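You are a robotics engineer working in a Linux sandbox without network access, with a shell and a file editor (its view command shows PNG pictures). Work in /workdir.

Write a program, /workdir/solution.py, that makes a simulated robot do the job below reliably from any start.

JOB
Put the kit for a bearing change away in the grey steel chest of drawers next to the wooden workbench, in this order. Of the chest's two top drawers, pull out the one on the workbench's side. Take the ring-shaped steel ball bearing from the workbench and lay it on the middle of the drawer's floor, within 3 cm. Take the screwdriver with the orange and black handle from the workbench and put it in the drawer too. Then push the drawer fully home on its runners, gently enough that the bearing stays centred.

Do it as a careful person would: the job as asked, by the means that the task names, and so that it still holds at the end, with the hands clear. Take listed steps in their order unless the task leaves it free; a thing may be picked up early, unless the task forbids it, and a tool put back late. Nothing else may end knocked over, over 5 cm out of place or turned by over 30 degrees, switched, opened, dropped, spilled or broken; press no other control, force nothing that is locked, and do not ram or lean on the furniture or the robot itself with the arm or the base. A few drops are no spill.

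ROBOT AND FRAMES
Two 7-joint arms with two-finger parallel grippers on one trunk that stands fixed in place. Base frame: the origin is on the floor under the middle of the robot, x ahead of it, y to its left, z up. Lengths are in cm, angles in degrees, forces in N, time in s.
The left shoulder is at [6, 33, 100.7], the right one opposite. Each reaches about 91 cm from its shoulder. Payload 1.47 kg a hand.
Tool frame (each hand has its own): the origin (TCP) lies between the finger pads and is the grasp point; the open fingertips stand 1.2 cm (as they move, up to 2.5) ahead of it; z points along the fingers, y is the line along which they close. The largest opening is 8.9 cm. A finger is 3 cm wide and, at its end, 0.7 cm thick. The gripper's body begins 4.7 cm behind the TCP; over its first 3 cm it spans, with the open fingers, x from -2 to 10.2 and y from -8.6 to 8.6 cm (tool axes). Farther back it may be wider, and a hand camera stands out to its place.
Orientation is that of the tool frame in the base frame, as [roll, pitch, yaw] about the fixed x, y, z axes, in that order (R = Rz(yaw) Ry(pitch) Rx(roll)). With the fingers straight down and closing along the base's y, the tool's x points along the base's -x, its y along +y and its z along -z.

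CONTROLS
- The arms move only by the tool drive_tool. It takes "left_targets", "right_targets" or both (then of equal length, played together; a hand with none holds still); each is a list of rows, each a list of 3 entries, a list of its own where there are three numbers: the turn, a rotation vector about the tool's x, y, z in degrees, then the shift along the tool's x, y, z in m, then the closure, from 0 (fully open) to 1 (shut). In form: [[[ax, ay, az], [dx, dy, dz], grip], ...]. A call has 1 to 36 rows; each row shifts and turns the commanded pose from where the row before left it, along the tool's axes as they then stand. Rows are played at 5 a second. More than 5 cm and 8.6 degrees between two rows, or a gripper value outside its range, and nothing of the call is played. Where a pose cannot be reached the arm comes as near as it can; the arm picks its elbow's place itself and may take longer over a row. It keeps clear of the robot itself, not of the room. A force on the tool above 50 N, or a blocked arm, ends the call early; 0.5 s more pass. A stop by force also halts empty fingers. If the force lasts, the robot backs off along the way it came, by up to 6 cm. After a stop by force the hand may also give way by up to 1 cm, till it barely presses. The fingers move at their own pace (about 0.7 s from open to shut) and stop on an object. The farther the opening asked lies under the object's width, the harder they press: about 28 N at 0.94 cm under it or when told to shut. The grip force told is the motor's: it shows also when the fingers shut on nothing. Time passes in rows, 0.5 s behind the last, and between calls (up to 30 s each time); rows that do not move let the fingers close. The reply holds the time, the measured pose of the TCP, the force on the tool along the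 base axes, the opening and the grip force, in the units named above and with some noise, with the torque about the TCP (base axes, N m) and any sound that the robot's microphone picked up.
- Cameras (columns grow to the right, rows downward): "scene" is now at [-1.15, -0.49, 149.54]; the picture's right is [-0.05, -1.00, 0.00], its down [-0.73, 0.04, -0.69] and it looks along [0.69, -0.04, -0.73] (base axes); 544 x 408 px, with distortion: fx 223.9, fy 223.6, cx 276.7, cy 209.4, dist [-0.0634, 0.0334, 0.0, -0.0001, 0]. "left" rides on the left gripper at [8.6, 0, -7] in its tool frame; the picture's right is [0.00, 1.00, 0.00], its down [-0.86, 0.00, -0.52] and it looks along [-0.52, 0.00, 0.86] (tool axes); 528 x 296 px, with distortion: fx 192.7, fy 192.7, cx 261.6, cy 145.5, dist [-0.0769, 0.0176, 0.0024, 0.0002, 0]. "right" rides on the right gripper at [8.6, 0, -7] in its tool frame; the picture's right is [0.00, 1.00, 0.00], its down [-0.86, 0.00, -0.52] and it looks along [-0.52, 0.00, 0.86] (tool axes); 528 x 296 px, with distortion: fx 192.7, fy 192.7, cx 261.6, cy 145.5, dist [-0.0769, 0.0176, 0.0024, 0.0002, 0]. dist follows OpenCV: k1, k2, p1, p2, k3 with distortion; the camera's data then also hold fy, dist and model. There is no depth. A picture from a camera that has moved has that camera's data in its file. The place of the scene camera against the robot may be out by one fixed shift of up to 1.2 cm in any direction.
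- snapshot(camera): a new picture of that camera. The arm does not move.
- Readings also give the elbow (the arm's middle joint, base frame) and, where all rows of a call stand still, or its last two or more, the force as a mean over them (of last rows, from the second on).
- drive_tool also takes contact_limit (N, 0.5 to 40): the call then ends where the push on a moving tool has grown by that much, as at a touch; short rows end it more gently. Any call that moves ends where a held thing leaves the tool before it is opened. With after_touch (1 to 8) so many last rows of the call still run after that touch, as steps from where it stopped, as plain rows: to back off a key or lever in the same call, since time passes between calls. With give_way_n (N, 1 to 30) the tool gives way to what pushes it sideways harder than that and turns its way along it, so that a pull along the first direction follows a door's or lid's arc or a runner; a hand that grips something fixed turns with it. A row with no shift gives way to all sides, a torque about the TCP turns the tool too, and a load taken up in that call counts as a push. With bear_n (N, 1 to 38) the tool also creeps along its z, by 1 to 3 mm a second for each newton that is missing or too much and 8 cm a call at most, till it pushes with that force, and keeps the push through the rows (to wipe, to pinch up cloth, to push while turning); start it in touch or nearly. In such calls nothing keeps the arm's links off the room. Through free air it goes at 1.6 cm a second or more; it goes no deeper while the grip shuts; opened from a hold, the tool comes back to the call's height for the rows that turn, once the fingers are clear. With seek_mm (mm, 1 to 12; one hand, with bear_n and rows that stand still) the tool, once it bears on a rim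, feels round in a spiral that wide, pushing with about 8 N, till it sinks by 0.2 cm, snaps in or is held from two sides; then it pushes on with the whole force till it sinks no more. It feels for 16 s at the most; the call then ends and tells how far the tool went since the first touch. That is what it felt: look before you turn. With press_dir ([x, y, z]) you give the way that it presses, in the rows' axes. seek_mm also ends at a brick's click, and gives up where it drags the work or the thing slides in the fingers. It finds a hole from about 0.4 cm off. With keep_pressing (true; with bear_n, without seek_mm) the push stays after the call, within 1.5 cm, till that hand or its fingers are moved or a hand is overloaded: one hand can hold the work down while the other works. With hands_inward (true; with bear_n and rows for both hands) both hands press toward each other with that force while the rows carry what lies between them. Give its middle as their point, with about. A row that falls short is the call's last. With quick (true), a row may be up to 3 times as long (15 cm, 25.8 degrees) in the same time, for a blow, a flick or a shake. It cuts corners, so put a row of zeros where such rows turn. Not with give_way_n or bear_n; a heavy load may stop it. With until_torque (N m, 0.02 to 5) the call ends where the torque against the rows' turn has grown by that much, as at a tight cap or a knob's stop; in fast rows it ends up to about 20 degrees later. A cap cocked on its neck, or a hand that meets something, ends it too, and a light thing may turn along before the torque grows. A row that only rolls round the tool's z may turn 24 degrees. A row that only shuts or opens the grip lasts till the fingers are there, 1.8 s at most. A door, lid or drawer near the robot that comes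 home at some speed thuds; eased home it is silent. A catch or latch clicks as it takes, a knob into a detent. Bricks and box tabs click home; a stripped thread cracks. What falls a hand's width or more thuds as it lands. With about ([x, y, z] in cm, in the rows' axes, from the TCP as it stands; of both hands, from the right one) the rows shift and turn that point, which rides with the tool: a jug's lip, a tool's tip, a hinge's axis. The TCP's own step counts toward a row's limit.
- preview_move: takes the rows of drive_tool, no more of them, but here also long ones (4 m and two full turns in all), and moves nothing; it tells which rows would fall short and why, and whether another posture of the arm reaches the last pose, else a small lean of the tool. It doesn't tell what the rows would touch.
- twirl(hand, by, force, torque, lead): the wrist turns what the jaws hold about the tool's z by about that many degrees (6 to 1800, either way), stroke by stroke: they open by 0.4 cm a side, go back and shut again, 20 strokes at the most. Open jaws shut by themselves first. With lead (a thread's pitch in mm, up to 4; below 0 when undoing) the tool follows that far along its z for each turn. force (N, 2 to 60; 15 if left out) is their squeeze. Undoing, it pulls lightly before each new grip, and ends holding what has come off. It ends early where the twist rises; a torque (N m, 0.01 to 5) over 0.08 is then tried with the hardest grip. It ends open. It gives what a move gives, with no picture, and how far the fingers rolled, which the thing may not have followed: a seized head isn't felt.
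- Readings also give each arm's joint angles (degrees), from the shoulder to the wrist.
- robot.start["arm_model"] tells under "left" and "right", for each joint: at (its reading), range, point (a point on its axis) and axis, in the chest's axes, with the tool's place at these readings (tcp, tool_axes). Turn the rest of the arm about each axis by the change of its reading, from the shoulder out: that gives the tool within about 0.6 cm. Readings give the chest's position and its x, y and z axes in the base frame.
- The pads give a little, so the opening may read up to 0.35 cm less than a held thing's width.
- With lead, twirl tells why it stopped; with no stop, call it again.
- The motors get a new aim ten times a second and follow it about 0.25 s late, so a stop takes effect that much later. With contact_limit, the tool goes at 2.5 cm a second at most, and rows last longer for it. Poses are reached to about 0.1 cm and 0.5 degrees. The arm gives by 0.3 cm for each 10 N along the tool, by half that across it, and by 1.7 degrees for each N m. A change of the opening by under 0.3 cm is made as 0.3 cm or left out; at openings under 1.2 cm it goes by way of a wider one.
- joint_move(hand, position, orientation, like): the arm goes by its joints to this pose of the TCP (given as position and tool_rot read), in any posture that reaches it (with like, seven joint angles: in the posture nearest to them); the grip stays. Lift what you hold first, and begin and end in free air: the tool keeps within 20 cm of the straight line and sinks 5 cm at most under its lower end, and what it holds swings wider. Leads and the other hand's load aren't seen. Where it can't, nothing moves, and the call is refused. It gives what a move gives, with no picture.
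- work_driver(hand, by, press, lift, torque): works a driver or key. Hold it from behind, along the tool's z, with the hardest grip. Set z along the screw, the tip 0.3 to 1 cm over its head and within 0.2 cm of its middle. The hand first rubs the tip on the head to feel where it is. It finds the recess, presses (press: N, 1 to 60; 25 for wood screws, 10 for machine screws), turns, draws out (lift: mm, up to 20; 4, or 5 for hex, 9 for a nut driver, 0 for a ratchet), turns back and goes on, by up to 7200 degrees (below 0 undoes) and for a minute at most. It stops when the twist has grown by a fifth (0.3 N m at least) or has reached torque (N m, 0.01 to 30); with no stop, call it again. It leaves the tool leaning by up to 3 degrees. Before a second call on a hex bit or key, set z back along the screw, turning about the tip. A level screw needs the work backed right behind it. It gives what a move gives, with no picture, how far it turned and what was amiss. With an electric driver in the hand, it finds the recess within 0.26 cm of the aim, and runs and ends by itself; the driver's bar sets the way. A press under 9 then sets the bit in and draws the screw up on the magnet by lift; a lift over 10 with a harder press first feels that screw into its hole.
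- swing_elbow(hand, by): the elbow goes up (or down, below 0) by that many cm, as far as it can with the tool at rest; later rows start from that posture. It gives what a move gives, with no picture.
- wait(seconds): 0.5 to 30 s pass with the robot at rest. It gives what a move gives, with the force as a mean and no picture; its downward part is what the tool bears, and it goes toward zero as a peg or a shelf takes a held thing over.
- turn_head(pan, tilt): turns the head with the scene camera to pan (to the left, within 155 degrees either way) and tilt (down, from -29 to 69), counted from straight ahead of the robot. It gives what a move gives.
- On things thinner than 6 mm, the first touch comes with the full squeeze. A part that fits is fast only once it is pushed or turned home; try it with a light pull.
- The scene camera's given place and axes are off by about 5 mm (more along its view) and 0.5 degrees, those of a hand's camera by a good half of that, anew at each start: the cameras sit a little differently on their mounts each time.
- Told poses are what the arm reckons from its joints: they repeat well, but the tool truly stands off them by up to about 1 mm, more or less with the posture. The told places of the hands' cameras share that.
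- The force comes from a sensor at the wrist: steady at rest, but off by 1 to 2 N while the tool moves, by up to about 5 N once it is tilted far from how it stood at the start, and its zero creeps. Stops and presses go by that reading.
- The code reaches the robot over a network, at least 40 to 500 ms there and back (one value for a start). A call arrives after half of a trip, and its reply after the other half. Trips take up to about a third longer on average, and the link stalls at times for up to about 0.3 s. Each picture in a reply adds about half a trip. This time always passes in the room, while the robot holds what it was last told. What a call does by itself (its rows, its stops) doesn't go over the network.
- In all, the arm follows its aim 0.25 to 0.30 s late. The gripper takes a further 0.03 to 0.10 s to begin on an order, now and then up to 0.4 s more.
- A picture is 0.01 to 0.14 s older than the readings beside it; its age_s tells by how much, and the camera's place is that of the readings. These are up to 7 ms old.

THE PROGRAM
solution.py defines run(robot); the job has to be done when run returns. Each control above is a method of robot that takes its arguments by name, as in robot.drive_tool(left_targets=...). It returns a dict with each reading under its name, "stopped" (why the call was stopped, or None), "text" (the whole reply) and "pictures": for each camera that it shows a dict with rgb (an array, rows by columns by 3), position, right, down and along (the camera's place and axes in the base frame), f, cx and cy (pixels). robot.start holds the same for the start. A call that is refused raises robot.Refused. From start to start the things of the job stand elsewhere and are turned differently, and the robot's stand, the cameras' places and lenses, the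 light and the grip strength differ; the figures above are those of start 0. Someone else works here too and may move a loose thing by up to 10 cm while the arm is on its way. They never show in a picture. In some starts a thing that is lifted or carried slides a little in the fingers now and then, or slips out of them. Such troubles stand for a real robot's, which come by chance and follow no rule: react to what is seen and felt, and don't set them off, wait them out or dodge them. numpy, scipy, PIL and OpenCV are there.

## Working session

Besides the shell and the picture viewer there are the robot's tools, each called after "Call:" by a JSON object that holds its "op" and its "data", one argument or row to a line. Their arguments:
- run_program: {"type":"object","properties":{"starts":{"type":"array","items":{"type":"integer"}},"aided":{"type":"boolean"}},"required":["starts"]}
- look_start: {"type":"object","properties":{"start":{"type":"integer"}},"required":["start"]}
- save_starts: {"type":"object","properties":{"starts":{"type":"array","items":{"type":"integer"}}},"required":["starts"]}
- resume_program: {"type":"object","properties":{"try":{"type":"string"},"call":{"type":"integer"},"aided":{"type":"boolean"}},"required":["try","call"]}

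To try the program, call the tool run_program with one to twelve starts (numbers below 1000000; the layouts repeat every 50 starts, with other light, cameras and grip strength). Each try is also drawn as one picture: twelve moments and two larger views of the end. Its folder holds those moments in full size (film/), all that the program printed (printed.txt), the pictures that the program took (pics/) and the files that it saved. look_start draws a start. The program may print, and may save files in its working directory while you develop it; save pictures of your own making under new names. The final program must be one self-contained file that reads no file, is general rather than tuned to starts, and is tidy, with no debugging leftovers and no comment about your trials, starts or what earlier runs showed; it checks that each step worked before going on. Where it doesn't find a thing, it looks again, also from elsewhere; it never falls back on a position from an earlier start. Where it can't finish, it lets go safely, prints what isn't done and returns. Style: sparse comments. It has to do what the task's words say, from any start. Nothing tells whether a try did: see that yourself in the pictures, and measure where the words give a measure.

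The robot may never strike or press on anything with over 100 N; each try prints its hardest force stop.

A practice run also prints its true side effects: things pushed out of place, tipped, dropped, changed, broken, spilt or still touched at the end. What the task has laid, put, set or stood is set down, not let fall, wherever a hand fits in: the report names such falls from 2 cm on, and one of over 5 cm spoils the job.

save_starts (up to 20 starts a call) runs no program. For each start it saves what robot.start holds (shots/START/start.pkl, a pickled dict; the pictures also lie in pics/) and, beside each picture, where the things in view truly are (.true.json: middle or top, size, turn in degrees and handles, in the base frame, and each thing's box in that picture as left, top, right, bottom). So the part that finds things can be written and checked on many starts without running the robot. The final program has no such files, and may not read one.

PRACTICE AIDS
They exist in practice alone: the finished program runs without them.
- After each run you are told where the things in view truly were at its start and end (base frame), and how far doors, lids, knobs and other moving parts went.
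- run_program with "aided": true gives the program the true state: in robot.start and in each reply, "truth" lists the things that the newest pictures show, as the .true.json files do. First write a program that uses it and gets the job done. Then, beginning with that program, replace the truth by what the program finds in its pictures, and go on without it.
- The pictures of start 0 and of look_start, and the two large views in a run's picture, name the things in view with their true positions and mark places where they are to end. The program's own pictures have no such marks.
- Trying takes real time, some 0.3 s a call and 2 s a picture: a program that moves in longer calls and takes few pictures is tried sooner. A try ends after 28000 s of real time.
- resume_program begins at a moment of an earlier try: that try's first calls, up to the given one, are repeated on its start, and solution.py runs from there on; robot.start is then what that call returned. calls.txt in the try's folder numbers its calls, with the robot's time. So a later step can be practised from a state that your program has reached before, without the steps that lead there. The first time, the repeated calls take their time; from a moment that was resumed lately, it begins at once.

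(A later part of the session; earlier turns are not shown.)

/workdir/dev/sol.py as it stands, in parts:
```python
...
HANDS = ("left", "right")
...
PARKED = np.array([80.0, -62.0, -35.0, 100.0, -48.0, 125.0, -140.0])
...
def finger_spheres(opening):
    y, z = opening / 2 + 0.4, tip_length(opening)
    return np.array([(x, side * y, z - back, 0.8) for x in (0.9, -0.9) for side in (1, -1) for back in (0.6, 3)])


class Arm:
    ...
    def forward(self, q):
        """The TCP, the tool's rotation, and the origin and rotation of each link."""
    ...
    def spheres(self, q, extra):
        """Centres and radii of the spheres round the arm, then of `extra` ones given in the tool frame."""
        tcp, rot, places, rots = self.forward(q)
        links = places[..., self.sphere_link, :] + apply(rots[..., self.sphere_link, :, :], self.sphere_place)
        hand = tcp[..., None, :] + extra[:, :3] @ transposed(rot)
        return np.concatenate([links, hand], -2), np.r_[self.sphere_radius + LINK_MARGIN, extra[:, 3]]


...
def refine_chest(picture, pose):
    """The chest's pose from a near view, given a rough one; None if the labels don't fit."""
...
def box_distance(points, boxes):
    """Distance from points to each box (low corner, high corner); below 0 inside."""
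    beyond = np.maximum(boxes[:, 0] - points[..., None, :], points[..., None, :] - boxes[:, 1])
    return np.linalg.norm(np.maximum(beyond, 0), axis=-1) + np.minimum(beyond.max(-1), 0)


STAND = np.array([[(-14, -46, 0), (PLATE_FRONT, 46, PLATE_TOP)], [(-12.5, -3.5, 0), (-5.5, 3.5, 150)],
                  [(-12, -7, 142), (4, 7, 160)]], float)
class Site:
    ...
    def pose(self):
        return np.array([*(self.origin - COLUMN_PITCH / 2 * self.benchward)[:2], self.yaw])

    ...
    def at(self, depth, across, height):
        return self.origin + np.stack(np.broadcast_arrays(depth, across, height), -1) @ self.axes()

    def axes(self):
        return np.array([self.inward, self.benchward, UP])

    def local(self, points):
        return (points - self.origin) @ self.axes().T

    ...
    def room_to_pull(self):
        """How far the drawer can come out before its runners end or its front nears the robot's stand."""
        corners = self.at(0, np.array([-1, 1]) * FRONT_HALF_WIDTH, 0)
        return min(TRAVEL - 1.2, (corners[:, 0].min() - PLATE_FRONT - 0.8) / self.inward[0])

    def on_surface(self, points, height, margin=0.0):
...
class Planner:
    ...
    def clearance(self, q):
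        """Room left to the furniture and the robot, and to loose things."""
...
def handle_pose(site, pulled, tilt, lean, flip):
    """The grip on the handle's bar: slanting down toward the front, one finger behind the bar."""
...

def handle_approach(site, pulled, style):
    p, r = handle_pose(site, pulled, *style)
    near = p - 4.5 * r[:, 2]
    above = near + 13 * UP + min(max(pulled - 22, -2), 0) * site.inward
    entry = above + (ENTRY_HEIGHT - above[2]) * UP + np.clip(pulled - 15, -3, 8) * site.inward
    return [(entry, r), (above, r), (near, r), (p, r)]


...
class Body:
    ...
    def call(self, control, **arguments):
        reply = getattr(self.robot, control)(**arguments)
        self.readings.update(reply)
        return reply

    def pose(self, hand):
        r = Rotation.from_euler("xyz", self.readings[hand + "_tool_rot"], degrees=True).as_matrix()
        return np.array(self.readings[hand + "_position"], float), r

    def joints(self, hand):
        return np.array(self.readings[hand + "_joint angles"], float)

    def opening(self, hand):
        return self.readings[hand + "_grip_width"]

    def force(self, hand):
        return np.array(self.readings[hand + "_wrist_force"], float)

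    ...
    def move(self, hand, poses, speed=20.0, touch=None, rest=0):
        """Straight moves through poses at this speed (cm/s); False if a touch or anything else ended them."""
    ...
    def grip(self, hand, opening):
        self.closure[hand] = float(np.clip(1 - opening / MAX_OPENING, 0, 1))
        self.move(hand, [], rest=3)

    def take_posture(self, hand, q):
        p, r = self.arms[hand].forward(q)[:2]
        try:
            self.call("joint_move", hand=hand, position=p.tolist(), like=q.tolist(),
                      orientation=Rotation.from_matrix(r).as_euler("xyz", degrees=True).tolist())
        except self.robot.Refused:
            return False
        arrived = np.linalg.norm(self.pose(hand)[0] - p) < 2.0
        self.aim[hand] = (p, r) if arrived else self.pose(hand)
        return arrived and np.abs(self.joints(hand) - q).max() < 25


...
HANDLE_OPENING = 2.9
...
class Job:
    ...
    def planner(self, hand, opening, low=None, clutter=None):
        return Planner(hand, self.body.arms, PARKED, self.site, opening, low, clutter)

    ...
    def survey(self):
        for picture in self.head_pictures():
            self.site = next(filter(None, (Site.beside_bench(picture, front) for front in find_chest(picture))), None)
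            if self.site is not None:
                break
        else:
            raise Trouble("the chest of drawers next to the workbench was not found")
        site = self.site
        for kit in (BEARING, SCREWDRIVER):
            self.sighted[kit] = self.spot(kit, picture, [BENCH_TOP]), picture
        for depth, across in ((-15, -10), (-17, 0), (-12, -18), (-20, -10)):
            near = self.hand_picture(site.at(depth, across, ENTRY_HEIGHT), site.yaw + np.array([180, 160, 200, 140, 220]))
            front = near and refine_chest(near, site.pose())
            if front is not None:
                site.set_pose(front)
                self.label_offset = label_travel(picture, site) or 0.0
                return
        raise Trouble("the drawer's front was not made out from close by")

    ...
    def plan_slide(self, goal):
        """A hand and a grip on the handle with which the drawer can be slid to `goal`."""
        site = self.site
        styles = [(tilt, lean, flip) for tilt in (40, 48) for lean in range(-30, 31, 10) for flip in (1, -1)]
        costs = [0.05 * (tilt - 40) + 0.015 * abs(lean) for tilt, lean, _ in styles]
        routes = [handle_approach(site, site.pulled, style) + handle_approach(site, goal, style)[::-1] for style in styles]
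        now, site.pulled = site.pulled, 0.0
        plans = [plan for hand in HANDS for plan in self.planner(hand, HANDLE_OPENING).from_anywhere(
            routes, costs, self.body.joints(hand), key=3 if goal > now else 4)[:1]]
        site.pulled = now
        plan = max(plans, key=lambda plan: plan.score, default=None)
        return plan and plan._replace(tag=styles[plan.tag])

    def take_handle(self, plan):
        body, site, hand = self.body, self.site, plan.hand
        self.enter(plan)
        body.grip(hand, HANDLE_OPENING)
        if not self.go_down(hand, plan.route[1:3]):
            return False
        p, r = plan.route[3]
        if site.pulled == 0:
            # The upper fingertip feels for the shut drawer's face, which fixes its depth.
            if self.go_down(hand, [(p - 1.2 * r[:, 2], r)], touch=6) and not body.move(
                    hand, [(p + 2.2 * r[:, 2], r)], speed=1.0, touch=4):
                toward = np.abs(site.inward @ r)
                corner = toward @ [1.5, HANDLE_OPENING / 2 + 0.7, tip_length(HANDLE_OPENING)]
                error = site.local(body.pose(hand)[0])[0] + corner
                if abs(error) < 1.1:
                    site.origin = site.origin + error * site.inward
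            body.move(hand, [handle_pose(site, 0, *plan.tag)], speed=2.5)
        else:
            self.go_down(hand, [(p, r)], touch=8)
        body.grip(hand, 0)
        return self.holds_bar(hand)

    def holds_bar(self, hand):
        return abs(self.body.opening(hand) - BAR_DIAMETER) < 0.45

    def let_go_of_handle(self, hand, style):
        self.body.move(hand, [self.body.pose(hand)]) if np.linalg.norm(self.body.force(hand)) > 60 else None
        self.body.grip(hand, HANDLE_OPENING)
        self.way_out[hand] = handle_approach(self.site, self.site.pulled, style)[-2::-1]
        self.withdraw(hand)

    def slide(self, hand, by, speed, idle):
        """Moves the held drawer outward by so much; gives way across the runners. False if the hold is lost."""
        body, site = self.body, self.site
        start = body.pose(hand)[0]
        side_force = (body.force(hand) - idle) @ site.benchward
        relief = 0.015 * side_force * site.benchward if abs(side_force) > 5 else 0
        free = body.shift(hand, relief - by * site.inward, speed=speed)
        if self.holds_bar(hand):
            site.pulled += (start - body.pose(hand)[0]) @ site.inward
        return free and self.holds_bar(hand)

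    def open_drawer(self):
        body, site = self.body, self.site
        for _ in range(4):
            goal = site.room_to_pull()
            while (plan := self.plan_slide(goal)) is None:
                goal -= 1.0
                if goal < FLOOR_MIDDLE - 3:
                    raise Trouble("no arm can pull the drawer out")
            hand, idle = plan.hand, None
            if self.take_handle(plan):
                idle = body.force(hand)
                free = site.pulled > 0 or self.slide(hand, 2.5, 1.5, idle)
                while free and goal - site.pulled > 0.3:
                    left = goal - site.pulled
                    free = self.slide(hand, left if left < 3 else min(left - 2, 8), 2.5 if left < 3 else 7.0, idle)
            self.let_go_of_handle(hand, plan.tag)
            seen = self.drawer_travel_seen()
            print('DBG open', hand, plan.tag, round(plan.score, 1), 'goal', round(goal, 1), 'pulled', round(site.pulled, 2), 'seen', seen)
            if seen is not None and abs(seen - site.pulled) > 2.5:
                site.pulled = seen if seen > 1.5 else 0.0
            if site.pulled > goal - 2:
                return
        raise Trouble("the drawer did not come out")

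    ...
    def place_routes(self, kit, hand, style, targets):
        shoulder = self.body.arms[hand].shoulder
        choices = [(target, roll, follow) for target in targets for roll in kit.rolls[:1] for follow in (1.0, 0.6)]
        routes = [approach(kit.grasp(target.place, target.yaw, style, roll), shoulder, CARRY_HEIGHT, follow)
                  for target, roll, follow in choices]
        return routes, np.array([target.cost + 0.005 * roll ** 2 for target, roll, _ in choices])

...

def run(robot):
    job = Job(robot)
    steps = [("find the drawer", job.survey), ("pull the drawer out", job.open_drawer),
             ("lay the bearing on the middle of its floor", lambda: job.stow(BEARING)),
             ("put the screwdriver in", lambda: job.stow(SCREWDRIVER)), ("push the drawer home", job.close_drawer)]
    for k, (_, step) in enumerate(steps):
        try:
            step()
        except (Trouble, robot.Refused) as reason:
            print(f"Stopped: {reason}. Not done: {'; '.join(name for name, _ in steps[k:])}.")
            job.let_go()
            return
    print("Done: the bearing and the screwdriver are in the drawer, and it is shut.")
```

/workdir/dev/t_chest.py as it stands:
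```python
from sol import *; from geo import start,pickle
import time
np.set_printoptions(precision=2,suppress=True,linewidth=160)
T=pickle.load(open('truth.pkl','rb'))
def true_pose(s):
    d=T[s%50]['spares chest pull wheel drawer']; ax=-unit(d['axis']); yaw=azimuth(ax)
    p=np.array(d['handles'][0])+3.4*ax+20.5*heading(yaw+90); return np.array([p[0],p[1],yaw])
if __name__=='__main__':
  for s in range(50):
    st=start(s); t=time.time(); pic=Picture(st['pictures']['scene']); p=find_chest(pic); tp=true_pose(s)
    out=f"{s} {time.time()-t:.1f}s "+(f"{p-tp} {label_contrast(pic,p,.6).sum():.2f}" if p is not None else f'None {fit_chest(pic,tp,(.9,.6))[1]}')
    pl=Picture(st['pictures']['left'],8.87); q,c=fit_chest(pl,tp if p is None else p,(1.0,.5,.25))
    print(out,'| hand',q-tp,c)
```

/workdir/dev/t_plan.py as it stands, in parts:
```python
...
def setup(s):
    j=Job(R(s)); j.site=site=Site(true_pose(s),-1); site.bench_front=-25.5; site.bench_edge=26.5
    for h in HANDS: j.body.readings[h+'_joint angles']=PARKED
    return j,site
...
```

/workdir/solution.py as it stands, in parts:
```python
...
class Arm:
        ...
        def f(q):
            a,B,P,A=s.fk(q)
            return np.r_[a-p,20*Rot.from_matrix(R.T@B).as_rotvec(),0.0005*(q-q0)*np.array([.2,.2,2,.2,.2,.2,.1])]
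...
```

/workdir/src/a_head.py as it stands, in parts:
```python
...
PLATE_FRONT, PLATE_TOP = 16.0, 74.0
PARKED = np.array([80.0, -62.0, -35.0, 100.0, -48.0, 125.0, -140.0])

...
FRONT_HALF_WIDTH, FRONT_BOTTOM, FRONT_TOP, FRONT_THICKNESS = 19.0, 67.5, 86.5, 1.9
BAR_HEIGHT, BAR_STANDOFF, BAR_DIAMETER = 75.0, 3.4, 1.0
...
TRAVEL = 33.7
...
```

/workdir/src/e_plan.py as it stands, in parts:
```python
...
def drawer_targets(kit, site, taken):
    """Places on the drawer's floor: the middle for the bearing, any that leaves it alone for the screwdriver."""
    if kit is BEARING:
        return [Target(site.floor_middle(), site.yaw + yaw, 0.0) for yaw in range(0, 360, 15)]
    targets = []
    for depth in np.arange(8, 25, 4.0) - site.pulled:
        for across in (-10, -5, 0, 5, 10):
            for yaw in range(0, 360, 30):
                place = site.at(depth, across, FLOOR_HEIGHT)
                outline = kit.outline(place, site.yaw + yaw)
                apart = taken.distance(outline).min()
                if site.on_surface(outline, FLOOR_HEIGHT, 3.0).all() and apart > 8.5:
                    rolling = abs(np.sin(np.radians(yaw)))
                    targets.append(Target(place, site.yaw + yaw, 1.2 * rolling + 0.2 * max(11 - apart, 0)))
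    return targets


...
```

```bash
cd /workdir && python3 - <<'EOF'
import re
def sub(f,a,b,cnt=1):
    s=open(f).read(); assert a in s,(f,a); open(f,'w').write(s.replace(a,b,cnt))
sub('src/a_head.py','PARKED = np.array([80.0, -62.0, -35.0, 100.0, -48.0, 125.0, -140.0])','PARKED = np.array([64.0, -76.0, -19.0, 100.0, -39.0, 148.0, -150.0])')
sub('src/d_site.py','''        corners = self.at(0, np.array([-1, 1]) * FRONT_HALF_WIDTH, 0)
        return min(TRAVEL - 1.2, (corners[:, 0].min() - PLATE_FRONT - 0.8) / self.inward[0])
''','''        corner = self.at(0, np.array([-1, 1]) * FRONT_HALF_WIDTH, 0)[:, 0].min()
        bar = self.at(-BAR_STANDOFF, 0, 0)[0]
        return min(TRAVEL - 1.2, (min(corner - 0.8, bar - 3.4) - PLATE_FRONT) / self.inward[0])
''')
sub('src/e_plan.py','''def handle_approach(site, pulled, style):
    p, r = handle_pose(site, pulled, *style)
    near''','''def handle_approach(site, pose):
    p, r = pose
    pulled = -site.local(p)[0] - BAR_STANDOFF
    near''')
sub('src/f_job.py','''        routes = [handle_approach(site, site.pulled, style) + handle_approach(site, goal, style)[::-1] for style in styles]
''','''        routes = [handle_approach(site, handle_pose(site, site.pulled, *style))
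                  + handle_approach(site, handle_pose(site, goal, *style))[::-1] for style in styles]
''')
sub('src/f_job.py','''    def let_go_of_handle(self, hand, style):
        self.body.move(hand, [self.body.pose(hand)]) if np.linalg.norm(self.body.force(hand)) > 60 else None
        self.body.grip(hand, HANDLE_OPENING)
        self.way_out[hand] = handle_approach(self.site, self.site.pulled, style)[-2::-1]
''','''    def let_go_of_handle(self, hand):
        self.body.grip(hand, HANDLE_OPENING)
        self.way_out[hand] = handle_approach(self.site, self.body.aim[hand])[-2::-1]
''')
sub('src/f_job.py','self.let_go_of_handle(hand, plan.tag)','self.let_go_of_handle(hand)',5)
sub('src/f_job.py','''            front = near and refine_chest(near, site.pose())
''','''            front = None if near is None else refine_chest(near, site.pose())
            print('DBG survey', site.pose(), site.bench_front, site.bench_edge, front, {k.name: v[0] for k, v in self.sighted.items()})
''')
sub('src/f_job.py','''                if abs(error) < 1.1:''','''                print('DBG face', round(error, 2), site.origin + error * site.inward)
                if abs(error) < 1.1:''')
sub('src/f_job.py','''        return free and self.holds_bar(hand)

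    def open''','''        print('DBG slide', round(by, 2), round(site.pulled, 2), np.round(site.axes() @ (body.force(hand) - idle), 1), body.opening(hand), body.readings.get('stopped'), body.readings.get('sound'), [l for l in body.readings['text'].split('\\n') if 'ound' in l or 'ear' in l])
        return free and self.holds_bar(hand)

    def open''')
sub('src/f_job.py','for roll in kit.rolls[:1] for follow','for roll in kit.rolls for follow')
sub('src/f_job.py','def run(robot):\n','def run(robot):\n    np.set_printoptions(precision=2, suppress=True, linewidth=200)  # DBG\n')
sub('dev/t_chest.py','20.5','20')
sub('dev/t_plan.py','site.bench_front=-25.5; site.bench_edge=26.5','site.bench_front=-23.5; site.bench_edge=30.3')
EOF
cat > build.sh <<'EOF'
#!/bin/bash
cd /workdir; cat src/[a-f]_*.py > dev/sol.py; cp dev/sol.py solution.py
EOF
./build.sh; cd dev; export OMP_NUM_THREADS=1 OPENBLAS_NUM_THREADS=1; (python3 t_plan.py 0 3 12 & python3 t_plan.py 22 27 45; wait)
```

```text
 0 pull 27.0 r (40, 20, -1) -2.7 | r (10, 0) roll -0 pick -0.5 place -0.9 carry -0.4 | r (13, 0) roll -0 pick -0.8 place -1.4 carry -1.1 at [16. 10.] 120 3s
22 pull 32.5 r (40, 10, 1) -1.4 | l (-10, 0) roll -0 pick -0.6 place -0.2 carry -0.0 | r (0, 0) roll -0 pick -0.5 place -1.5 carry -1.2 at [16. 10.] 120 3s
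27 pull 32.5 l (40, -30, 1) -2.8 | l (0, 0) roll -0 pick -0.5 place -0.2 carry -0.0 | r (0, 0) roll -0 pick -0.4 place -3.1 carry -2.5 at [16. 10.] 120 3s
 3 pull 27.0 r (40, 30, -1) -3.4 | l (10, 0) roll -0 pick -0.6 place -0.5 carry -0.3 | r (0, 0) roll -0 pick -0.4 place -1.5 carry -1.1 at [16. 10.] 120 4s
45 pull 22.0 l (40, 0, 1) -0.6 | r (24, 0) roll -0 pick -1.3 place -2.0 carry -1.7 | r (-26, 0) roll -18 pick -4.3 place -2.0 carry -1.9 at [12.  0.] -56 3s
12 pull 22.0 l (40, 0, 1) -0.6 | r (24, 0) roll -0 pick -1.3 place -2.0 carry -1.7 | r (26, 0) roll -0 pick -1.7 place -1.3 carry -1.1 at [16.  9.] 120 2s
```

```bash
cd /workdir && python3 - <<'EOF'
def sub(f,a,b,cnt=1):
    s=open(f).read(); assert a in s,(f,a); open(f,'w').write(s.replace(a,b,cnt))
sub('src/e_plan.py','''    for depth in np.arange(8, 25, 4.0) - site.pulled:
        for across in (-10, -5, 0, 5, 10):''','''    for depth in np.arange(9, 25, 4.0) - site.pulled:
        for across in (-10.5, -7.8, -4, 0, 4, 7.8, 10.5):''')
sub('src/e_plan.py','apart > 8.5','apart > 7.0')
sub('src/e_plan.py','1.2 * rolling + 0.2 * max(11 - apart, 0)','1.5 * rolling + 0.15 * max(11 - apart, 0)')
EOF
./build.sh; cd dev; export OMP_NUM_THREADS=1 OPENBLAS_NUM_THREADS=1; (python3 t_plan.py 0 3 12 & python3 t_plan.py 22 27 45; wait)
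```

```text
 0 pull 27.0 r (40, 20, -1) -2.7 | r (10, 0) roll -0 pick -0.5 place -0.9 carry -0.4 | r (13, 0) roll -0 pick -0.8 place -1.4 carry -1.2 at [21.  8.] 150 3s
22 pull 32.5 r (40, 10, 1) -1.4 | l (-10, 0) roll -0 pick -0.6 place -0.2 carry -0.0 | r (0, 0) roll -0 pick -0.5 place -1.6 carry -1.2 at [14.  8.] 0 4s
27 pull 32.5 l (40, -30, 1) -2.8 | l (0, 0) roll -0 pick -0.5 place -0.2 carry -0.0 | r (0, 0) roll -0 pick -0.4 place -3.2 carry -2.6 at [13.  7.] 120 3s
 3 pull 27.0 r (40, 30, -1) -3.4 | l (10, 0) roll -0 pick -0.6 place -0.5 carry -0.3 | r (0, 0) roll -0 pick -0.4 place -1.3 carry -1.1 at [20.  8.] -180 4s
12 pull 22.0 l (40, 0, 1) -0.6 | r (24, 0) roll -0 pick -1.3 place -2.0 carry -1.7 | r (26, 0) roll -0 pick -1.7 place -1.7 carry -1.5 at [17. 10.] 120 3s
45 pull 22.0 l (40, 0, 1) -0.6 | r (24, 0) roll -0 pick -1.3 place -2.0 carry -1.7 | r (-26, 0) roll -18 pick -4.3 place -2.3 carry -2.3 at [13.  0.] -56 3s
```

Call:
{"op": "run_program", "data": {
  "starts": [1]
}}

```text
start 1: the program ran to its end; ended at 129 s after 48 calls; force stops 0; side effects: none; picture: runs/008_start1/film.png
truly, at the start (base frame, cm): spares chest pull wheel drawer middle [69.9, 25.0, 75.2], slid to 0.0 (shut 0.0, open 33.7); ball bearing middle [41.8, -10.5, 90.6], turned 123.0 degrees; cross screwdriver middle [58.6, -26.6, 91.5], turned 27.0 degrees
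truly, at the end (base frame, cm): spares chest pull wheel drawer middle [42.2, 25.0, 75.2], slid to 27.71 (shut 0.0, open 33.7); ball bearing middle [41.8, -10.5, 90.6], turned 123.0 degrees; spares chest pull wheel drawer tray top [50.3, 25.0, 69.4], turned -90.0 degrees; cross screwdriver middle [58.6, -26.6, 91.5], turned 27.0 degrees; adjustable spanner middle [47.1, -50.0, 90.8], turned -5.0 degrees
truly, parts that move: spares chest pull wheel drawer slides from 0 (shut) to 337 (open) mm: 0 at the start, 0 to 277.1 on the way, 277.1 at the end; spares chest relay drawer slides from 0 (shut) to 337 (open) mm: 0 at the start, 0 to 0 on the way, 0 at the end; spares chest coding foil reel drawer slides from 0 (shut) to 337 (open) mm: 0 at the start, 0 to 0 on the way, 0 at the end
DBG survey [54.16 45.27  0.02] -23.5 30.0 [54.83 44.52  0.08] {'ball bearing': Sighting(place=array([ 41.18, -10.02,  90.  ]), yaw=0.0, score=0.7293593883514404), 'screwdriver': Sighting(place=array([ 52.41, -28.29,  90.  ]), yaw=np.float64(28.153959394138383), score=np.float64(0.6811706895457331))}
DBG face -0.14 [54.71 24.52  0.  ]
DBG slide 2.5 0.38 [ 25.6 -13.8  -0.3] 0.99 None None []
DBG open right (40, 30, -1) -3.5 goal 32.1 pulled 0.38 seen 0.20000000000000018
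DBG slide 8 8.28 [-1.   3.5  1.5] 0.99 None None []
DBG slide 8 16.41 [-1.4  3.9  2.5] 0.99 None None []
DBG slide 8 24.45 [-1.9  5.8  4.3] 0.99 None None []
DBG slide 5.46 28.17 [-0.9  6.6  6.1] 0.99 None None []
Stopped: the right arm cannot get into position. Not done: pull the drawer out; lay the bearing on the middle of its floor; put the screwdriver in; push the drawer home.
```

View /workdir/runs/008_start1/film.png

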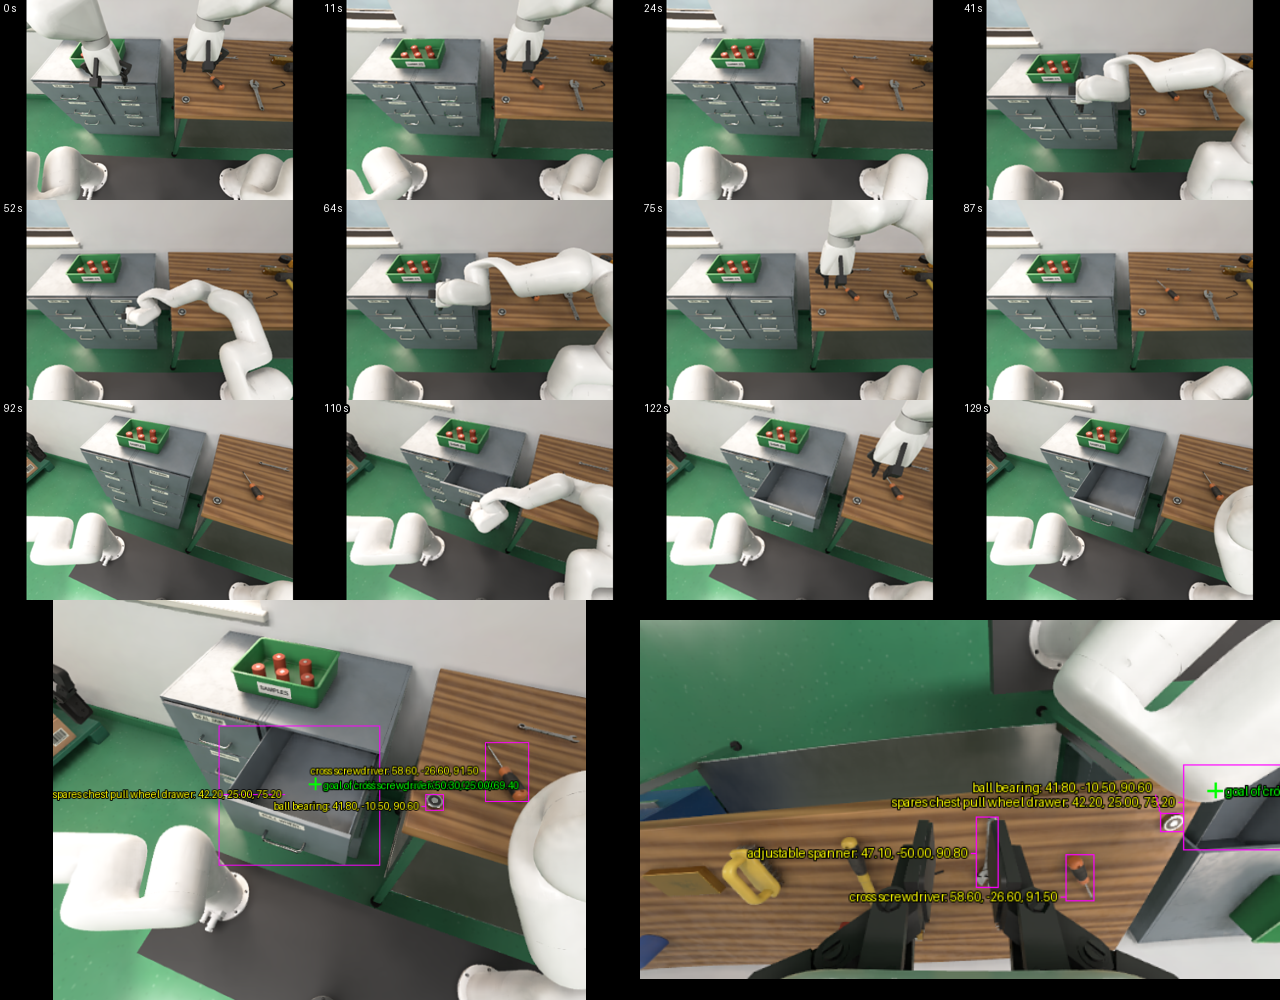

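```bash
cd /workdir/runs/008_start1; cut -c1-330 calls.txt; ls pics
```

```text
1 5.3 s joint_move
2 11.2 s joint_move
3 13.0 s joint_move
4 18.5 s joint_move
5 24.0 s joint_move
6 25.5 s joint_move
7 26.9 s turn_head
8 28.5 s wait
9 29.0 s snapshot
10 32.5 s joint_move
11 33.9 s drive_tool
12 34.3 s snapshot
13 37.2 s joint_move
14 40.9 s joint_move
15 43.0 s drive_tool
16 44.5 s drive_tool
17 46.4 s drive_tool
18 48.6 s drive_tool
19 52.0 s drive_tool
20 53.3 s drive_tool
21 55.3 s drive_tool
22 58.0 s drive_tool
23 60.7 s drive_tool
24 63.6 s drive_tool
25 69.7 s joint_move
26 75.2 s joint_move
27 80.6 s joint_move
28 86.5 s joint_move
29 88.7 s joint_move
30 90.3 s turn_head
31 91.7 s wait
32 92.1 s snapshot
33 96.1 s joint_move
34 97.6 s drive_tool
35 99.2 s drive_tool
36 100.9 s drive_tool
37 103.6 s drive_tool
38 105.3 s drive_tool
39 107.5 s drive_tool
40 109.6 s drive_tool
41 111.8 s drive_tool
42 113.3 s drive_tool
43 115.4 s drive_tool
44 118.3 s drive_tool
45 121.7 s joint_move
46 127.2 s joint_move
47 128.3 s joint_move
000_left.json
000_left.png
000_right.json
000_right.png
000_scene.json
000_scene.png
013_scene.json
013_scene.png
016_left.json
016_left.png
047_scene.json
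047_scene.png
```

```bash
cd /workdir && python3 - <<'EOF'
def sub(f,a,b,cnt=1):
    s=open(f).read(); assert a in s,(f,a); open(f,'w').write(s.replace(a,b,cnt))
sub('src/f_job.py','''        self.readings.update(reply)
        return reply
''','''        self.readings.update(reply)
        debug_call(self, control, arguments, reply)  # DBG
        return reply
''')
sub('src/f_job.py',''', body.readings.get('stopped'), body.readings.get('sound'), [l for l in body.readings['text'].split('\\n') if 'ound' in l or 'ear' in l])''',')')
open('src/g_debug.py','w').write('''

LOG = []


def debug_call(body, control, arguments, reply):
    hand = arguments.get("hand") or next((k[:-8] for k in arguments if k.endswith("_targets")), None)
    line = f"{len(LOG) + 1:3d} t{reply.get('t', 0):6.1f} {control}"
    if hand:
        line += f" {hand[0]} at {np.array(reply[hand + '_position'])} q {np.round(body.joints(hand)).astype(int)} F {body.force(hand)} w {body.opening(hand)}"
    if 'like' in arguments:
        line += f" like {np.round(arguments['like']).astype(int)}"
    if control in ("snapshot", "turn_head"):
        line += " " + str(arguments)
    if reply.get("stopped"):
        line += " STOP " + str(reply["stopped"])
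    usual = ("t:", "left_", "right_", "chest ", "head pan", "left joints allow", "right joints allow", "truth")
    extra = [l for l in reply["text"].split("\\n") if l and not l.startswith(usual)]
    if extra and control != "snapshot":
        line += " || " + " | ".join(extra)[:400]
    for h in HANDS:
        if reply.get("truth") and control == "snapshot" and h == "left":
            line += " TRUTH " + str([(t["name"][-12:], t.get("centre") or t.get("top"), t.get("yaw"), t.get("tilt")) for t in reply["truth"] if "bearing" in t["name"] or "screwdriver" in t["name"]])
    LOG.append(line)
    with open("log.txt", "a") as f:
        f.write(line + "\\n")


_print = print


def print(*a):
    with open("log.txt", "a") as f:
        _print("       ", *a, file=f)
    if not str(a[0]).startswith("DBG") or str(a[0]).startswith("DBG!"):
        _print(*a)
''')
sub('src/f_job.py','''        except self.robot.Refused:
            return False''','''        except self.robot.Refused as reason:
            print('DBG! refused', np.round(self.joints(hand)), np.round(q), reason)
            return False''')
EOF
cat > build.sh <<'EOF'
#!/bin/bash
cd /workdir; cat src/[a-f]_*.py > dev/sol.py; cat src/[a-g]_*.py > solution.py
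EOF
./build.sh
```

```text
(no output)
```

Call:
{"op": "run_program", "data": {
  "starts": [1],
  "aided": true
}}

```text
start 1: the program ran to its end; ended at 82 s after 32 calls; force stops 0; side effects: none; picture: runs/009_start1/film.png
truly, at the start (base frame, cm): spares chest pull wheel drawer middle [69.9, 25.0, 75.2], slid to 0.0 (shut 0.0, open 33.7); ball bearing middle [41.8, -10.5, 90.6], turned 123.0 degrees; cross screwdriver middle [58.6, -26.6, 91.5], turned 27.0 degrees
truly, at the end (base frame, cm): spares chest pull wheel drawer middle [41.8, 25.0, 75.2], slid to 28.07 (shut 0.0, open 33.7); ball bearing middle [41.8, -10.5, 90.6], turned 123.0 degrees; spares chest pull wheel drawer tray top [49.9, 25.0, 69.4], turned -90.0 degrees; cross screwdriver middle [58.6, -26.6, 91.5], turned 27.0 degrees; adjustable spanner middle [47.1, -50.0, 90.8], turned -5.0 degrees
truly, parts that move: spares chest pull wheel drawer slides from 0 (shut) to 337 (open) mm: 0 at the start, 0 to 280.7 on the way, 280.7 at the end; spares chest relay drawer slides from 0 (shut) to 337 (open) mm: 0 at the start, 0 to 0 on the way, 0 at the end; spares chest coding foil reel drawer slides from 0 (shut) to 337 (open) mm: 0 at the start, 0 to 0 on the way, 0 at the end
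DBG! refused [-131.  -50.   26.  107.   24.  118.   84.] [  21.  -43.   41.  102.  -59.  105. -152.] it found no way there; nothing moved
Stopped: the right arm cannot get into position. Not done: pull the drawer out; lay the bearing on the middle of its floor; put the screwdriver in; push the drawer home.
```

```bash
cd /workdir/runs/009_start1; ls; cat log.txt
```

```text
calls.txt
film
film.png
log.txt
pics
printed.txt
solution.py
  1 t   5.3 joint_move l at [ 16.21  54.19 120.65] q [-131  -50   26  107   24  118   83] F [-0.2 -0.2  0. ] w 8.89 like [  64  -76  -19  100  -39  148 -150]
  2 t  11.2 joint_move l at [ 22.16  46.29 123.43] q [  41  -62  -28  103  -19  122 -164] F [-0.3 -0.1  0. ] w 8.89 like [  65  -72  -23  100  -28  131 -143]
  3 t  13.0 joint_move l at [ 16.15  54.21 120.66] q [  64  -76  -19  100  -39  148 -150] F [-0.1 -0.4  0. ] w 8.89 like [  64  -76  -19  100  -39  148 -150]
  4 t  18.5 joint_move r at [ 16.19 -54.18 120.66] q [-131  -50   26  108   24  118   83] F [ 0.2  0.1 -0.3] w 8.89 like [  64  -76  -19  100  -39  148 -150]
  5 t  24.0 joint_move r at [ 19.61 -42.3  129.82] q [  58  -61  -16   91  -22  131 -146] F [-0.2  0.2 -0.1] w 8.89 like [  58  -61  -16   91  -21  131 -146]
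  6 t  25.5 joint_move r at [ 16.24 -54.18 120.68] q [  64  -76  -19  100  -39  148 -150] F [ 0.4 -0.1  0. ] w 8.89 like [  64  -76  -19  100  -39  148 -150]
  7 t  26.9 turn_head {'pan': 0, 'tilt': 50}
  8 t  28.5 wait
  9 t   0.0 snapshot {'camera': 'scene'} TRUTH [('ball bearing', [41.8, -10.5, 90.6], 123.0, 0), (' screwdriver', [58.6, -26.6, 91.5], 27.0, 0)]
 10 t  32.5 joint_move l at [ 39.15  35.22 103.03] q [  77  -61  -50  129  -42   97 -141] F [0.  0.  0.1] w 8.89 like [  78  -63  -51  129  -44   99 -139]
 11 t  34.0 drive_tool l at [ 39.13  35.22 103.02] q [  76  -61  -50  130  -43   97 -140] F [-0.1 -0.1  0. ] w 8.89
 12 t   0.0 snapshot {'camera': 'left'} TRUTH [('ball bearing', [41.8, -10.5, 90.6], 123.0, 0), (' screwdriver', [58.6, -26.6, 91.5], 27.0, 0)]
        DBG survey [54.16 45.27  0.02] -23.5 30.0 [54.79 44.55  0.12] {'ball bearing': Sighting(place=array([ 41.18, -10.02,  90.  ]), yaw=0.0, score=0.7293593883514404), 'screwdriver': Sighting(place=array([ 52.41, -28.29,  90.  ]), yaw=np.float64(28.153959394138383), score=np.float64(0.6811706895457331))}
 13 t  37.9 joint_move l at [ 16.33  54.12 120.74] q [  64  -76  -19  100  -39  148 -150] F [ 0.2 -0.2 -0.3] w 8.89 like [  64  -76  -19  100  -39  148 -150]
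 14 t  41.5 joint_move r at [ 43.5   20.44 102.96] q [  -5   22   66  110  -75   28 -171] F [ 0.3  0.8 -1.1] w 8.89 like [  -6   23   68  110  -76   28 -170]
 15 t  43.5 drive_tool r at [ 43.47  20.37 103.01] q [  -5   22   66  110  -75   27 -171] F [ 0.9 -0.1 -0.4] w 2.88
 16 t  45.1 drive_tool r at [46.51 20.36 91.44] q [   6   36   53  108 -102   26 -151] F [ 0.7  0.  -0.1] w 2.88
 17 t  46.8 drive_tool r at [48.53 20.42 78.58] q [  11   53   46  101 -127   29 -136] F [0.9 0.9 0. ] w 2.88
 18 t  49.0 drive_tool r at [50.38 22.03 76.29] q [  14   59   44   94 -127   28 -138] F [ 0.9 -0.3 -0.6] w 2.88
 19 t  52.2 drive_tool r at [51.24 23.02 75.12] q [  16   62   43   90 -127   28 -140] F [-1.2  0.6 -0.5] w 2.84 STOP stopped in row 11 (right hand): the force on the tool changed by as much as was asked; the commanded pose now lies on the row's line, as far along as the tool got || stopped in row 11 (right hand): the force on the tool changed by as much as was asked; the commanded pose now lies on the row's line, as far along as the tool got
        DBG face -0.09 [54.74 24.55  0.  ]
 20 t  53.5 drive_tool r at [51.05 22.47 75.57] q [  15   61   43   91 -127   28 -139] F [ 1.1 -0.1 -0.2] w 2.88
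 21 t  55.2 drive_tool r at [51.07 22.5  75.61] q [  15   61   43   91 -127   28 -139] F [2.4 0.3 0.9] w 0.99
 22 t  58.0 drive_tool r at [50.21 22.46 75.66] q [  16   60   43   93 -128   30 -136] F [21.3  8.8  0.4] w 0.99
        DBG slide 2.5 0.86 [18.9 -8.5 -0.5] 0.99
 23 t  60.1 drive_tool r at [40.7  22.44 75.65] q [  18   54   47  107 -130   39 -126] F [ 2.6 -3.9  3.9] w 0.99
        DBG slide 8 10.37 [0.2 4.2 3. ] 0.99
 24 t  62.3 drive_tool r at [32.72 22.46 75.65] q [  21   50   50  116 -129   47 -120] F [ 3.5 -4.9  5. ] w 0.99
        DBG slide 8 18.35 [1.1 5.2 4.1] 0.99
 25 t  64.4 drive_tool r at [24.58 22.46 75.64] q [  28   48   53  122 -125   55 -115] F [ 2.7 -5.4  5.7] w 0.99
        DBG slide 8 26.49 [0.3 5.7 4.8] 0.99
 26 t  65.9 drive_tool r at [22.94 22.47 75.65] q [  29   48   54  123 -124   57 -114] F [ 4.2 -3.4  4.3] w 0.99 || right hand out of reach, approached as far as the arm can: row 2 (row 2: the arm would meet the robot's body; short by 0.6 cm and 0.0 degrees)
        DBG slide 3.55 28.13 [1.8 3.7 3.4] 0.99
 27 t  68.5 drive_tool r at [22.94 22.47 75.66] q [  29   48   54  123 -124   57 -114] F [ 1.   0.  -0.2] w 2.97
 28 t  71.4 drive_tool r at [ 28.    20.31 102.95] q [ -22   20  100  123  -80   42 -154] F [0.3 0.2 0. ] w 2.97
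 29 t  74.7 joint_move r at [ 37.51 -11.15 115.53] q [  52  -16  -14  102   -4   94 -141] F [ 0.1 -0.3  0.2] w 2.97 like [  52  -16  -14  102   -4   94 -141]
 30 t  80.2 joint_move r at [ 16.28 -54.2  120.73] q [-131  -50   26  107   24  118   84] F [0.3 0.1 0. ] w 2.97 like [  64  -76  -19  100  -39  148 -150]
 31 t  81.3 joint_move r at [ 16.28 -54.2  120.72] q [-131  -50   26  107   24  118   84] F [0.3 0.1 0.2] w 2.97 like [  64  -76  -19  100  -39  148 -150]
        DBG! refused [-131.  -50.   26.  107.   24.  118.   84.] [  21.  -43.   41.  102.  -59.  105. -152.] it found no way there; nothing moved
        Stopped: the right arm cannot get into position. Not done: pull the drawer out; lay the bearing on the middle of its floor; put the screwdriver in; push the drawer home.
```

```bash
cd /workdir/dev && export OMP_NUM_THREADS=1 OPENBLAS_NUM_THREADS=1 && cat > t_x.py <<'EOF'
from sol import *; from geo import start
from t_plan import setup
np.set_printoptions(precision=1,suppress=True,linewidth=200)
j,site=setup(1); arm=j.body.arms['right']
def show(a,b):
    a=np.array(a,float); b=np.array(b,float); print(a,b)
    pl=j.planner('right',8.87,finger_spheres(8.87))
    for t in np.linspace(0,1,7):
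        q=a+t*(b-a); p,r,places,_=arm.forward(q)
        c,rad=arm.spheres(q,pl.extra)
        d=np.linalg.norm(c[13:,None]-c[None,:8],axis=-1)-rad[13:,None]-rad[None,:8]
        print('  ',p,'room',pl.clearance(q[None])[0],'self',d.min().round(1),np.unravel_index(d.argmin(),d.shape))
show([52,-16,-14,102,-4,94,-141],PARKED)
show([76,-61,-50,130,-43,97,-140],PARKED)
show(PARKED,[78,-63,-51,129,-44,99,-139])
show(PARKED,[-6,23,68,110,-76,28,-170])
show([58,-61,-16,91,-22,131,-146],PARKED)
for q,w in(([29,48,54,123,-124,57,-114],0.99),):
    pl=j.planner('right',2.9); c,rad=arm.spheres(np.array(q,float),pl.extra)
    d=box_distance(c,STAND)-rad[:,None]
    for k in range(3,len(c)): print(k,c[k],d[k], (np.linalg.norm(pl.other[0]-c[k],axis=-1)-pl.other[1]).min()-rad[k])
EOF
python3 t_x.py; grep -n "right t" ../runs/007_start0/printed.txt | cut -c1-220 | tail -22; grep -n -i "fall short\|meet" ../runs/007_start0/printed.txt ../runs/006_start0/printed.txt| cut -c1-400
```

```text
[  52.  -16.  -14.  102.   -4.   94. -141.] [  64.  -76.  -19.  100.  -39.  148. -150.]
   [ 37.7 -11.3 115.4] room [17.9] self 18.0 (np.int64(0), np.int64(7))
   [ 34.2 -17.5 120.2] room [18.1] self 18.1 (np.int64(0), np.int64(7))
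   [ 30.6 -24.6 123.6] room [18.3] self 18.1 (np.int64(0), np.int64(7))
   [ 26.9 -32.1 125.4] room [18.5] self 18.1 (np.int64(0), np.int64(7))
   [ 23.2 -39.8 125.5] room [18.8] self 18.1 (np.int64(0), np.int64(7))
   [ 19.6 -47.3 123.9] room [18.9] self 17.4 (np.int64(12), np.int64(7))
   [ 16.2 -54.2 120.7] room [18.2] self 16.0 (np.int64(12), np.int64(7))
[  76.  -61.  -50.  130.  -43.   97. -140.] [  64.  -76.  -19.  100.  -39.  148. -150.]
   [ 39.  -35.3 102.9] room [14.7] self 15.3 (np.int64(0), np.int64(7))
   [ 37.3 -38.6 107.1] room [18.1] self 15.9 (np.int64(0), np.int64(7))
   [ 34.7 -41.9 111. ] room [18.9] self 16.4 (np.int64(0), np.int64(7))
   [ 31.2 -45.2 114.4] room [19.7] self 16.9 (np.int64(0), np.int64(7))
   [ 26.9 -48.4 117.2] room [18.9] self 17.4 (np.int64(0), np.int64(7))
   [ 21.8 -51.4 119.4] room [18.3] self 17.0 (np.int64(12), np.int64(7))
   [ 16.2 -54.2 120.7] room [18.2] self 16.0 (np.int64(12), np.int64(7))
[  64.  -76.  -19.  100.  -39.  148. -150.] [  78.  -63.  -51.  129.  -44.   99. -139.]
   [ 16.2 -54.2 120.7] room [18.2] self 16.0 (np.int64(12), np.int64(7))
   [ 21.8 -51.6 119.2] room [18.3] self 16.9 (np.int64(12), np.int64(7))
   [ 26.9 -48.8 117. ] room [18.9] self 17.4 (np.int64(0), np.int64(7))
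   [ 31.2 -45.7 114.2] room [19.8] self 17.0 (np.int64(0), np.int64(7))
   [ 34.7 -42.4 110.8] room [19.1] self 16.5 (np.int64(0), np.int64(7))
   [ 37.4 -39.1 106.9] room [18.3] self 16.0 (np.int64(0), np.int64(7))
   [ 39.1 -35.7 102.8] room [14.7] self 15.5 (np.int64(0), np.int64(7))
[  64.  -76.  -19.  100.  -39.  148. -150.] [  -6.   23.   68.  110.  -76.   28. -170.]
   [ 16.2 -54.2 120.7] room [18.2] self 16.0 (np.int64(12), np.int64(7))
   [ 21.5 -44.5 131.2] room [17.9] self 18.1 (np.int64(0), np.int64(7))
   [ 29.7 -30.5 137.2] room [7.9] self 17.9 (np.int64(0), np.int64(7))
   [ 39.7 -14.3 134.5] room [6.1] self 17.8 (np.int64(0), np.int64(7))
   [ 47.5   0.5 123.4] room [8.8] self 17.4 (np.int64(0), np.int64(5))
   [ 48.7  12.1 110. ] room [15.6] self 15.6 (np.int64(0), np.int64(5))
   [ 43.6  20.5 103.6] room [15.2] self 14.2 (np.int64(0), np.int64(5))
[  58.  -61.  -16.   91.  -22.  131. -146.] [  64.  -76.  -19.  100.  -39.  148. -150.]
   [ 19.6 -42.3 129.9] room [18.5] self 18.8 (np.int64(0), np.int64(7))
   [ 19.  -44.4 128.4] room [18.7] self 18.7 (np.int64(0), np.int64(7))
   [ 18.4 -46.5 126.9] room [18.8] self 18.5 (np.int64(12), np.int64(7))
   [ 17.9 -48.6 125.3] room [18.9] self 17.8 (np.int64(12), np.int64(7))
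   [ 17.3 -50.5 123.8] room [19.] self 17.1 (np.int64(12), np.int64(7))
   [ 16.8 -52.4 122.3] room [18.6] self 16.6 (np.int64(12), np.int64(7))
   [ 16.2 -54.2 120.7] room [18.2] self 16.0 (np.int64(12), np.int64(7))
3 [  1.6 -25.1 100.7] [20.2 16.3 38.6] 41.311034243711624
4 [  6.8 -22.2 106. ] [25.8 16.2 33. ] 39.64591662077445
5 [ 11.2 -21.  110.1] [29.9 18.  29.4] 39.895548719539335
6 [ 16.6 -26.  112.1] [31.9 25.3 31.4] 46.53206175573871
7 [ 21.  -24.7 116.1] [36.4 27.9 29.7] 47.9866423111418
8 [ 24.8 -17.7 118. ] [38.7 27.3 27.3] 43.80416273052692
9 [ 30.1 -19.5 113.8] [36.  32.8 34.2] 46.23042411926232
10 [ 29.5 -13.  109.5] [32.  30.3 35.8] 39.57490864862259
11 [ 28.6  -6.7 106.6] [28.9 28.3 37.2] 33.270123330155776
12 [ 22.9  -3.3 109.5] [30.6 22.8 32. ] 28.577777015129527
13 [ 20.2   0.5 104.6] [25.3 20.1 35.2] 23.278154189569612
14 [ 17.9   6.7 102.3] [23.2 18.4 36.8] 16.953009558275525
15 [15.3 11.5 98.5] [19.2 17.  39.9] 11.468566683126852
16 [15.3  6.7 94.9] [15.4 15.5 43. ] 16.20491124952393
17 [ 8.2  9.3 93.1] [13.5  9.2 43.5] 11.382676046230825
18 [10.9 11.8 89.8] [10.2 12.8 47.3] 9.668186719925869
19 [13.4 14.1 86.8] [ 7.2 16.1 50.8] 8.347105789990886
20 [15.2 15.7 84.7] [ 6.1 19.4 54.4] 8.13536599927084
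21 [15.9 17.6 80.8] [ 3.  21.8 59.5] 7.178396284640788
22 [18.9 17.7 83.3] [ 6.  24.5 57.7] 9.124220291419668
23 [16.1 19.4 76.7] [ 1.  25.2 65.8] 8.363828521602457
24 [22.8 19.6 82.5] [ 9.2 30.9 62. ] 12.610166802110399
25 [21.7 11.5 77.2] [ 4.5 26.3 65.3] 17.565859652647124
26 [18.9 12.  80.5] [ 5.3 24.  61.7] 15.557170593115625
2:right t 8.3 at [36.02 15.01 94.95] err [ 0.02  0.01 -0.05] 0.2 F [-0.4, 1.0, -1.3] w 2.89 q [58.2, 3.7, 2.1, 127.8, -68.8, 22.6, -157.6] el [9.59, -26.79, 129.59] stop None
3:right t 9.9 at [42.23 21.14 80.15] err [0.06 0.03 0.11] 0.2 F [0.0, 1.3, -1.8] w 2.89 q [60.9, 35.1, -4.8, 105.7, -92.0, 16.7, -133.2] el [16.71, -14.8, 121.72] stop None
4:right t 13.2 at [45.74 23.19 75.39] err [-0.18 -0.04 -0.19] 0.3 F [-0.5, 0.9, -1.4] w 2.89 q [58.5, 46.6, -5.0, 94.2, -93.7, 14.5, -132.8] el [19.38, -11.98, 117.0] stop None
26:right t 14.8 at [45.92 23.22 75.61] err [ 0.   -0.01  0.03] 0.4 F [-0.2, 2.6, -1.5] w 0.95 q [58.3, 46.6, -4.8, 94.1, -92.7, 14.6, -134.1] el [19.5, -12.12, 116.98] stop None
49:right t 17.4 at [45.84 23.23 75.59] err [0.92 0.   0.01] 0.3 F [10.0, 8.7, -1.6] w 0.99 q [58.7, 46.5, -5.1, 94.2, -93.7, 14.9, -132.6] el [19.3, -12.01, 117.1] stop None
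50:right t 19.2 at [42.27 23.22 75.6 ] err [-0.65 -0.01  0.02] 0.3 F [2.3, 3.6, -1.5] w 0.99 q [61.8, 43.6, -4.5, 98.7, -95.4, 17.6, -128.5] el [17.71, -12.02, 118.3] stop None
51:right t 20.7 at [39.89 23.21 75.58] err [-0.03 -0.02  0.  ] 0.2 F [3.1, 2.9, -1.4] w 0.99 q [63.6, 41.9, -3.9, 101.5, -96.2, 19.3, -126.0] el [16.7, -12.09, 118.98] stop None
52:right t 22.6 at [33.89 23.21 75.59] err [-0.03 -0.02  0.01] 0.3 F [2.1, 0.5, -1.8] w 0.99 q [69.5, 38.3, -3.3, 107.5, -95.6, 23.2, -121.5] el [14.11, -12.28, 120.49] stop None
53:right t 24.4 at [27.79 23.21 75.59] err [-0.13 -0.02  0.01] 0.4 F [2.1, -1.7, -1.2] w 0.99 q [74.1, 35.5, -0.4, 112.0, -93.6, 28.6, -118.5] el [11.91, -12.5, 121.5] stop None
60:right t 27.3 at [24.04 23.2  75.61] err [ 0.12 -0.03  0.03] 0.2 F [3.3, -3.3, -0.8] w 0.99 q [77.0, 34.4, 1.6, 114.0, -91.9, 32.2, -116.7] el [10.5, -12.6, 121.91] stop None
61:right t 29.6 at [19.99 23.24 75.61] err [0.07 0.01 0.03] 0.5 F [2.7, -7.3, 2.2] w 0.99 q [80.2, 33.9, 4.1, 115.0, -88.7, 36.6, -116.1] el [9.1, -12.59, 122.1] stop None
62:right t 31.7 at [19.98 23.25 75.62] err [-0.01  0.01  0.01] 0.4 F [0.0, 1.2, -1.6] w 2.86 q [80.1, 33.8, 4.1, 115.1, -88.7, 36.5, -116.6] el [9.19, -12.61, 122.1] stop None
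63:right t 33.6 at [17.22 11.71 98.13] err [-0.34 -0.17 -0.37] 1.7 F [0.1, 1.1, -1.5] w 2.86 q [78.3, -15.0, 9.4, 140.9, -56.1, 42.1, -148.6] el [4.6, -35.31, 130.3] stop None
64:right t 36.8 at [ 39.87 -15.02 115.2 ] err [-0.13 -0.02  0.2 ] 0.4 F [0.1, 0.7, -0.3] w 8.87 q [59.9, -18.3, -25.0, 103.0, -7.9, 93.5, -144.3] el [5.62, -38.21, 129.99] stop None
../runs/007_start0/printed.txt:58:PREVIEW right [16.9 23.2 75.6] right hand would fall short: row 1 (row 1: the arm would meet the robot's body; short by 0.8 cm and 0.0 degrees; no clear posture reaches the last pose from here)
../runs/007_start0/printed.txt:59:PREVIEW right [14.9 23.2 75.6] right hand would fall short: row 1 (row 1: the arm would meet the robot's body; short by 2.7 cm and 0.0 degrees; no clear posture reaches the last pose from here)
../runs/006_start0/printed.txt:21:PREVIEW right [ 80.  -26.   92.5] {'stopped': None, 'text': 'right hand would fall short: row 1 (row 1: joint 7 at its end (1 is at the shoulder); short by 6.0 cm and 0.0 degrees; no clear posture reaches the last pose from here; it does with the tool turned by [21.0, -21.0, 0.0] degrees about the base axes)', 'right hand would fall short': 'row 1 (row 1: joint 7 
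../runs/006_start0/printed.txt:22:PREVIEW right [ 90.  -26.   92.5] {'stopped': None, 'text': 'right hand would fall short: row 1 (row 1: the arm is stretched; short by 20.2 cm and 0.0 degrees; no clear posture reaches the last pose from here)', 'right hand would fall short': 'row 1 (row 1: the arm is stretched; short by 20.2 cm and 0.0 degrees; no clear posture reaches the last pose from here)', 
```

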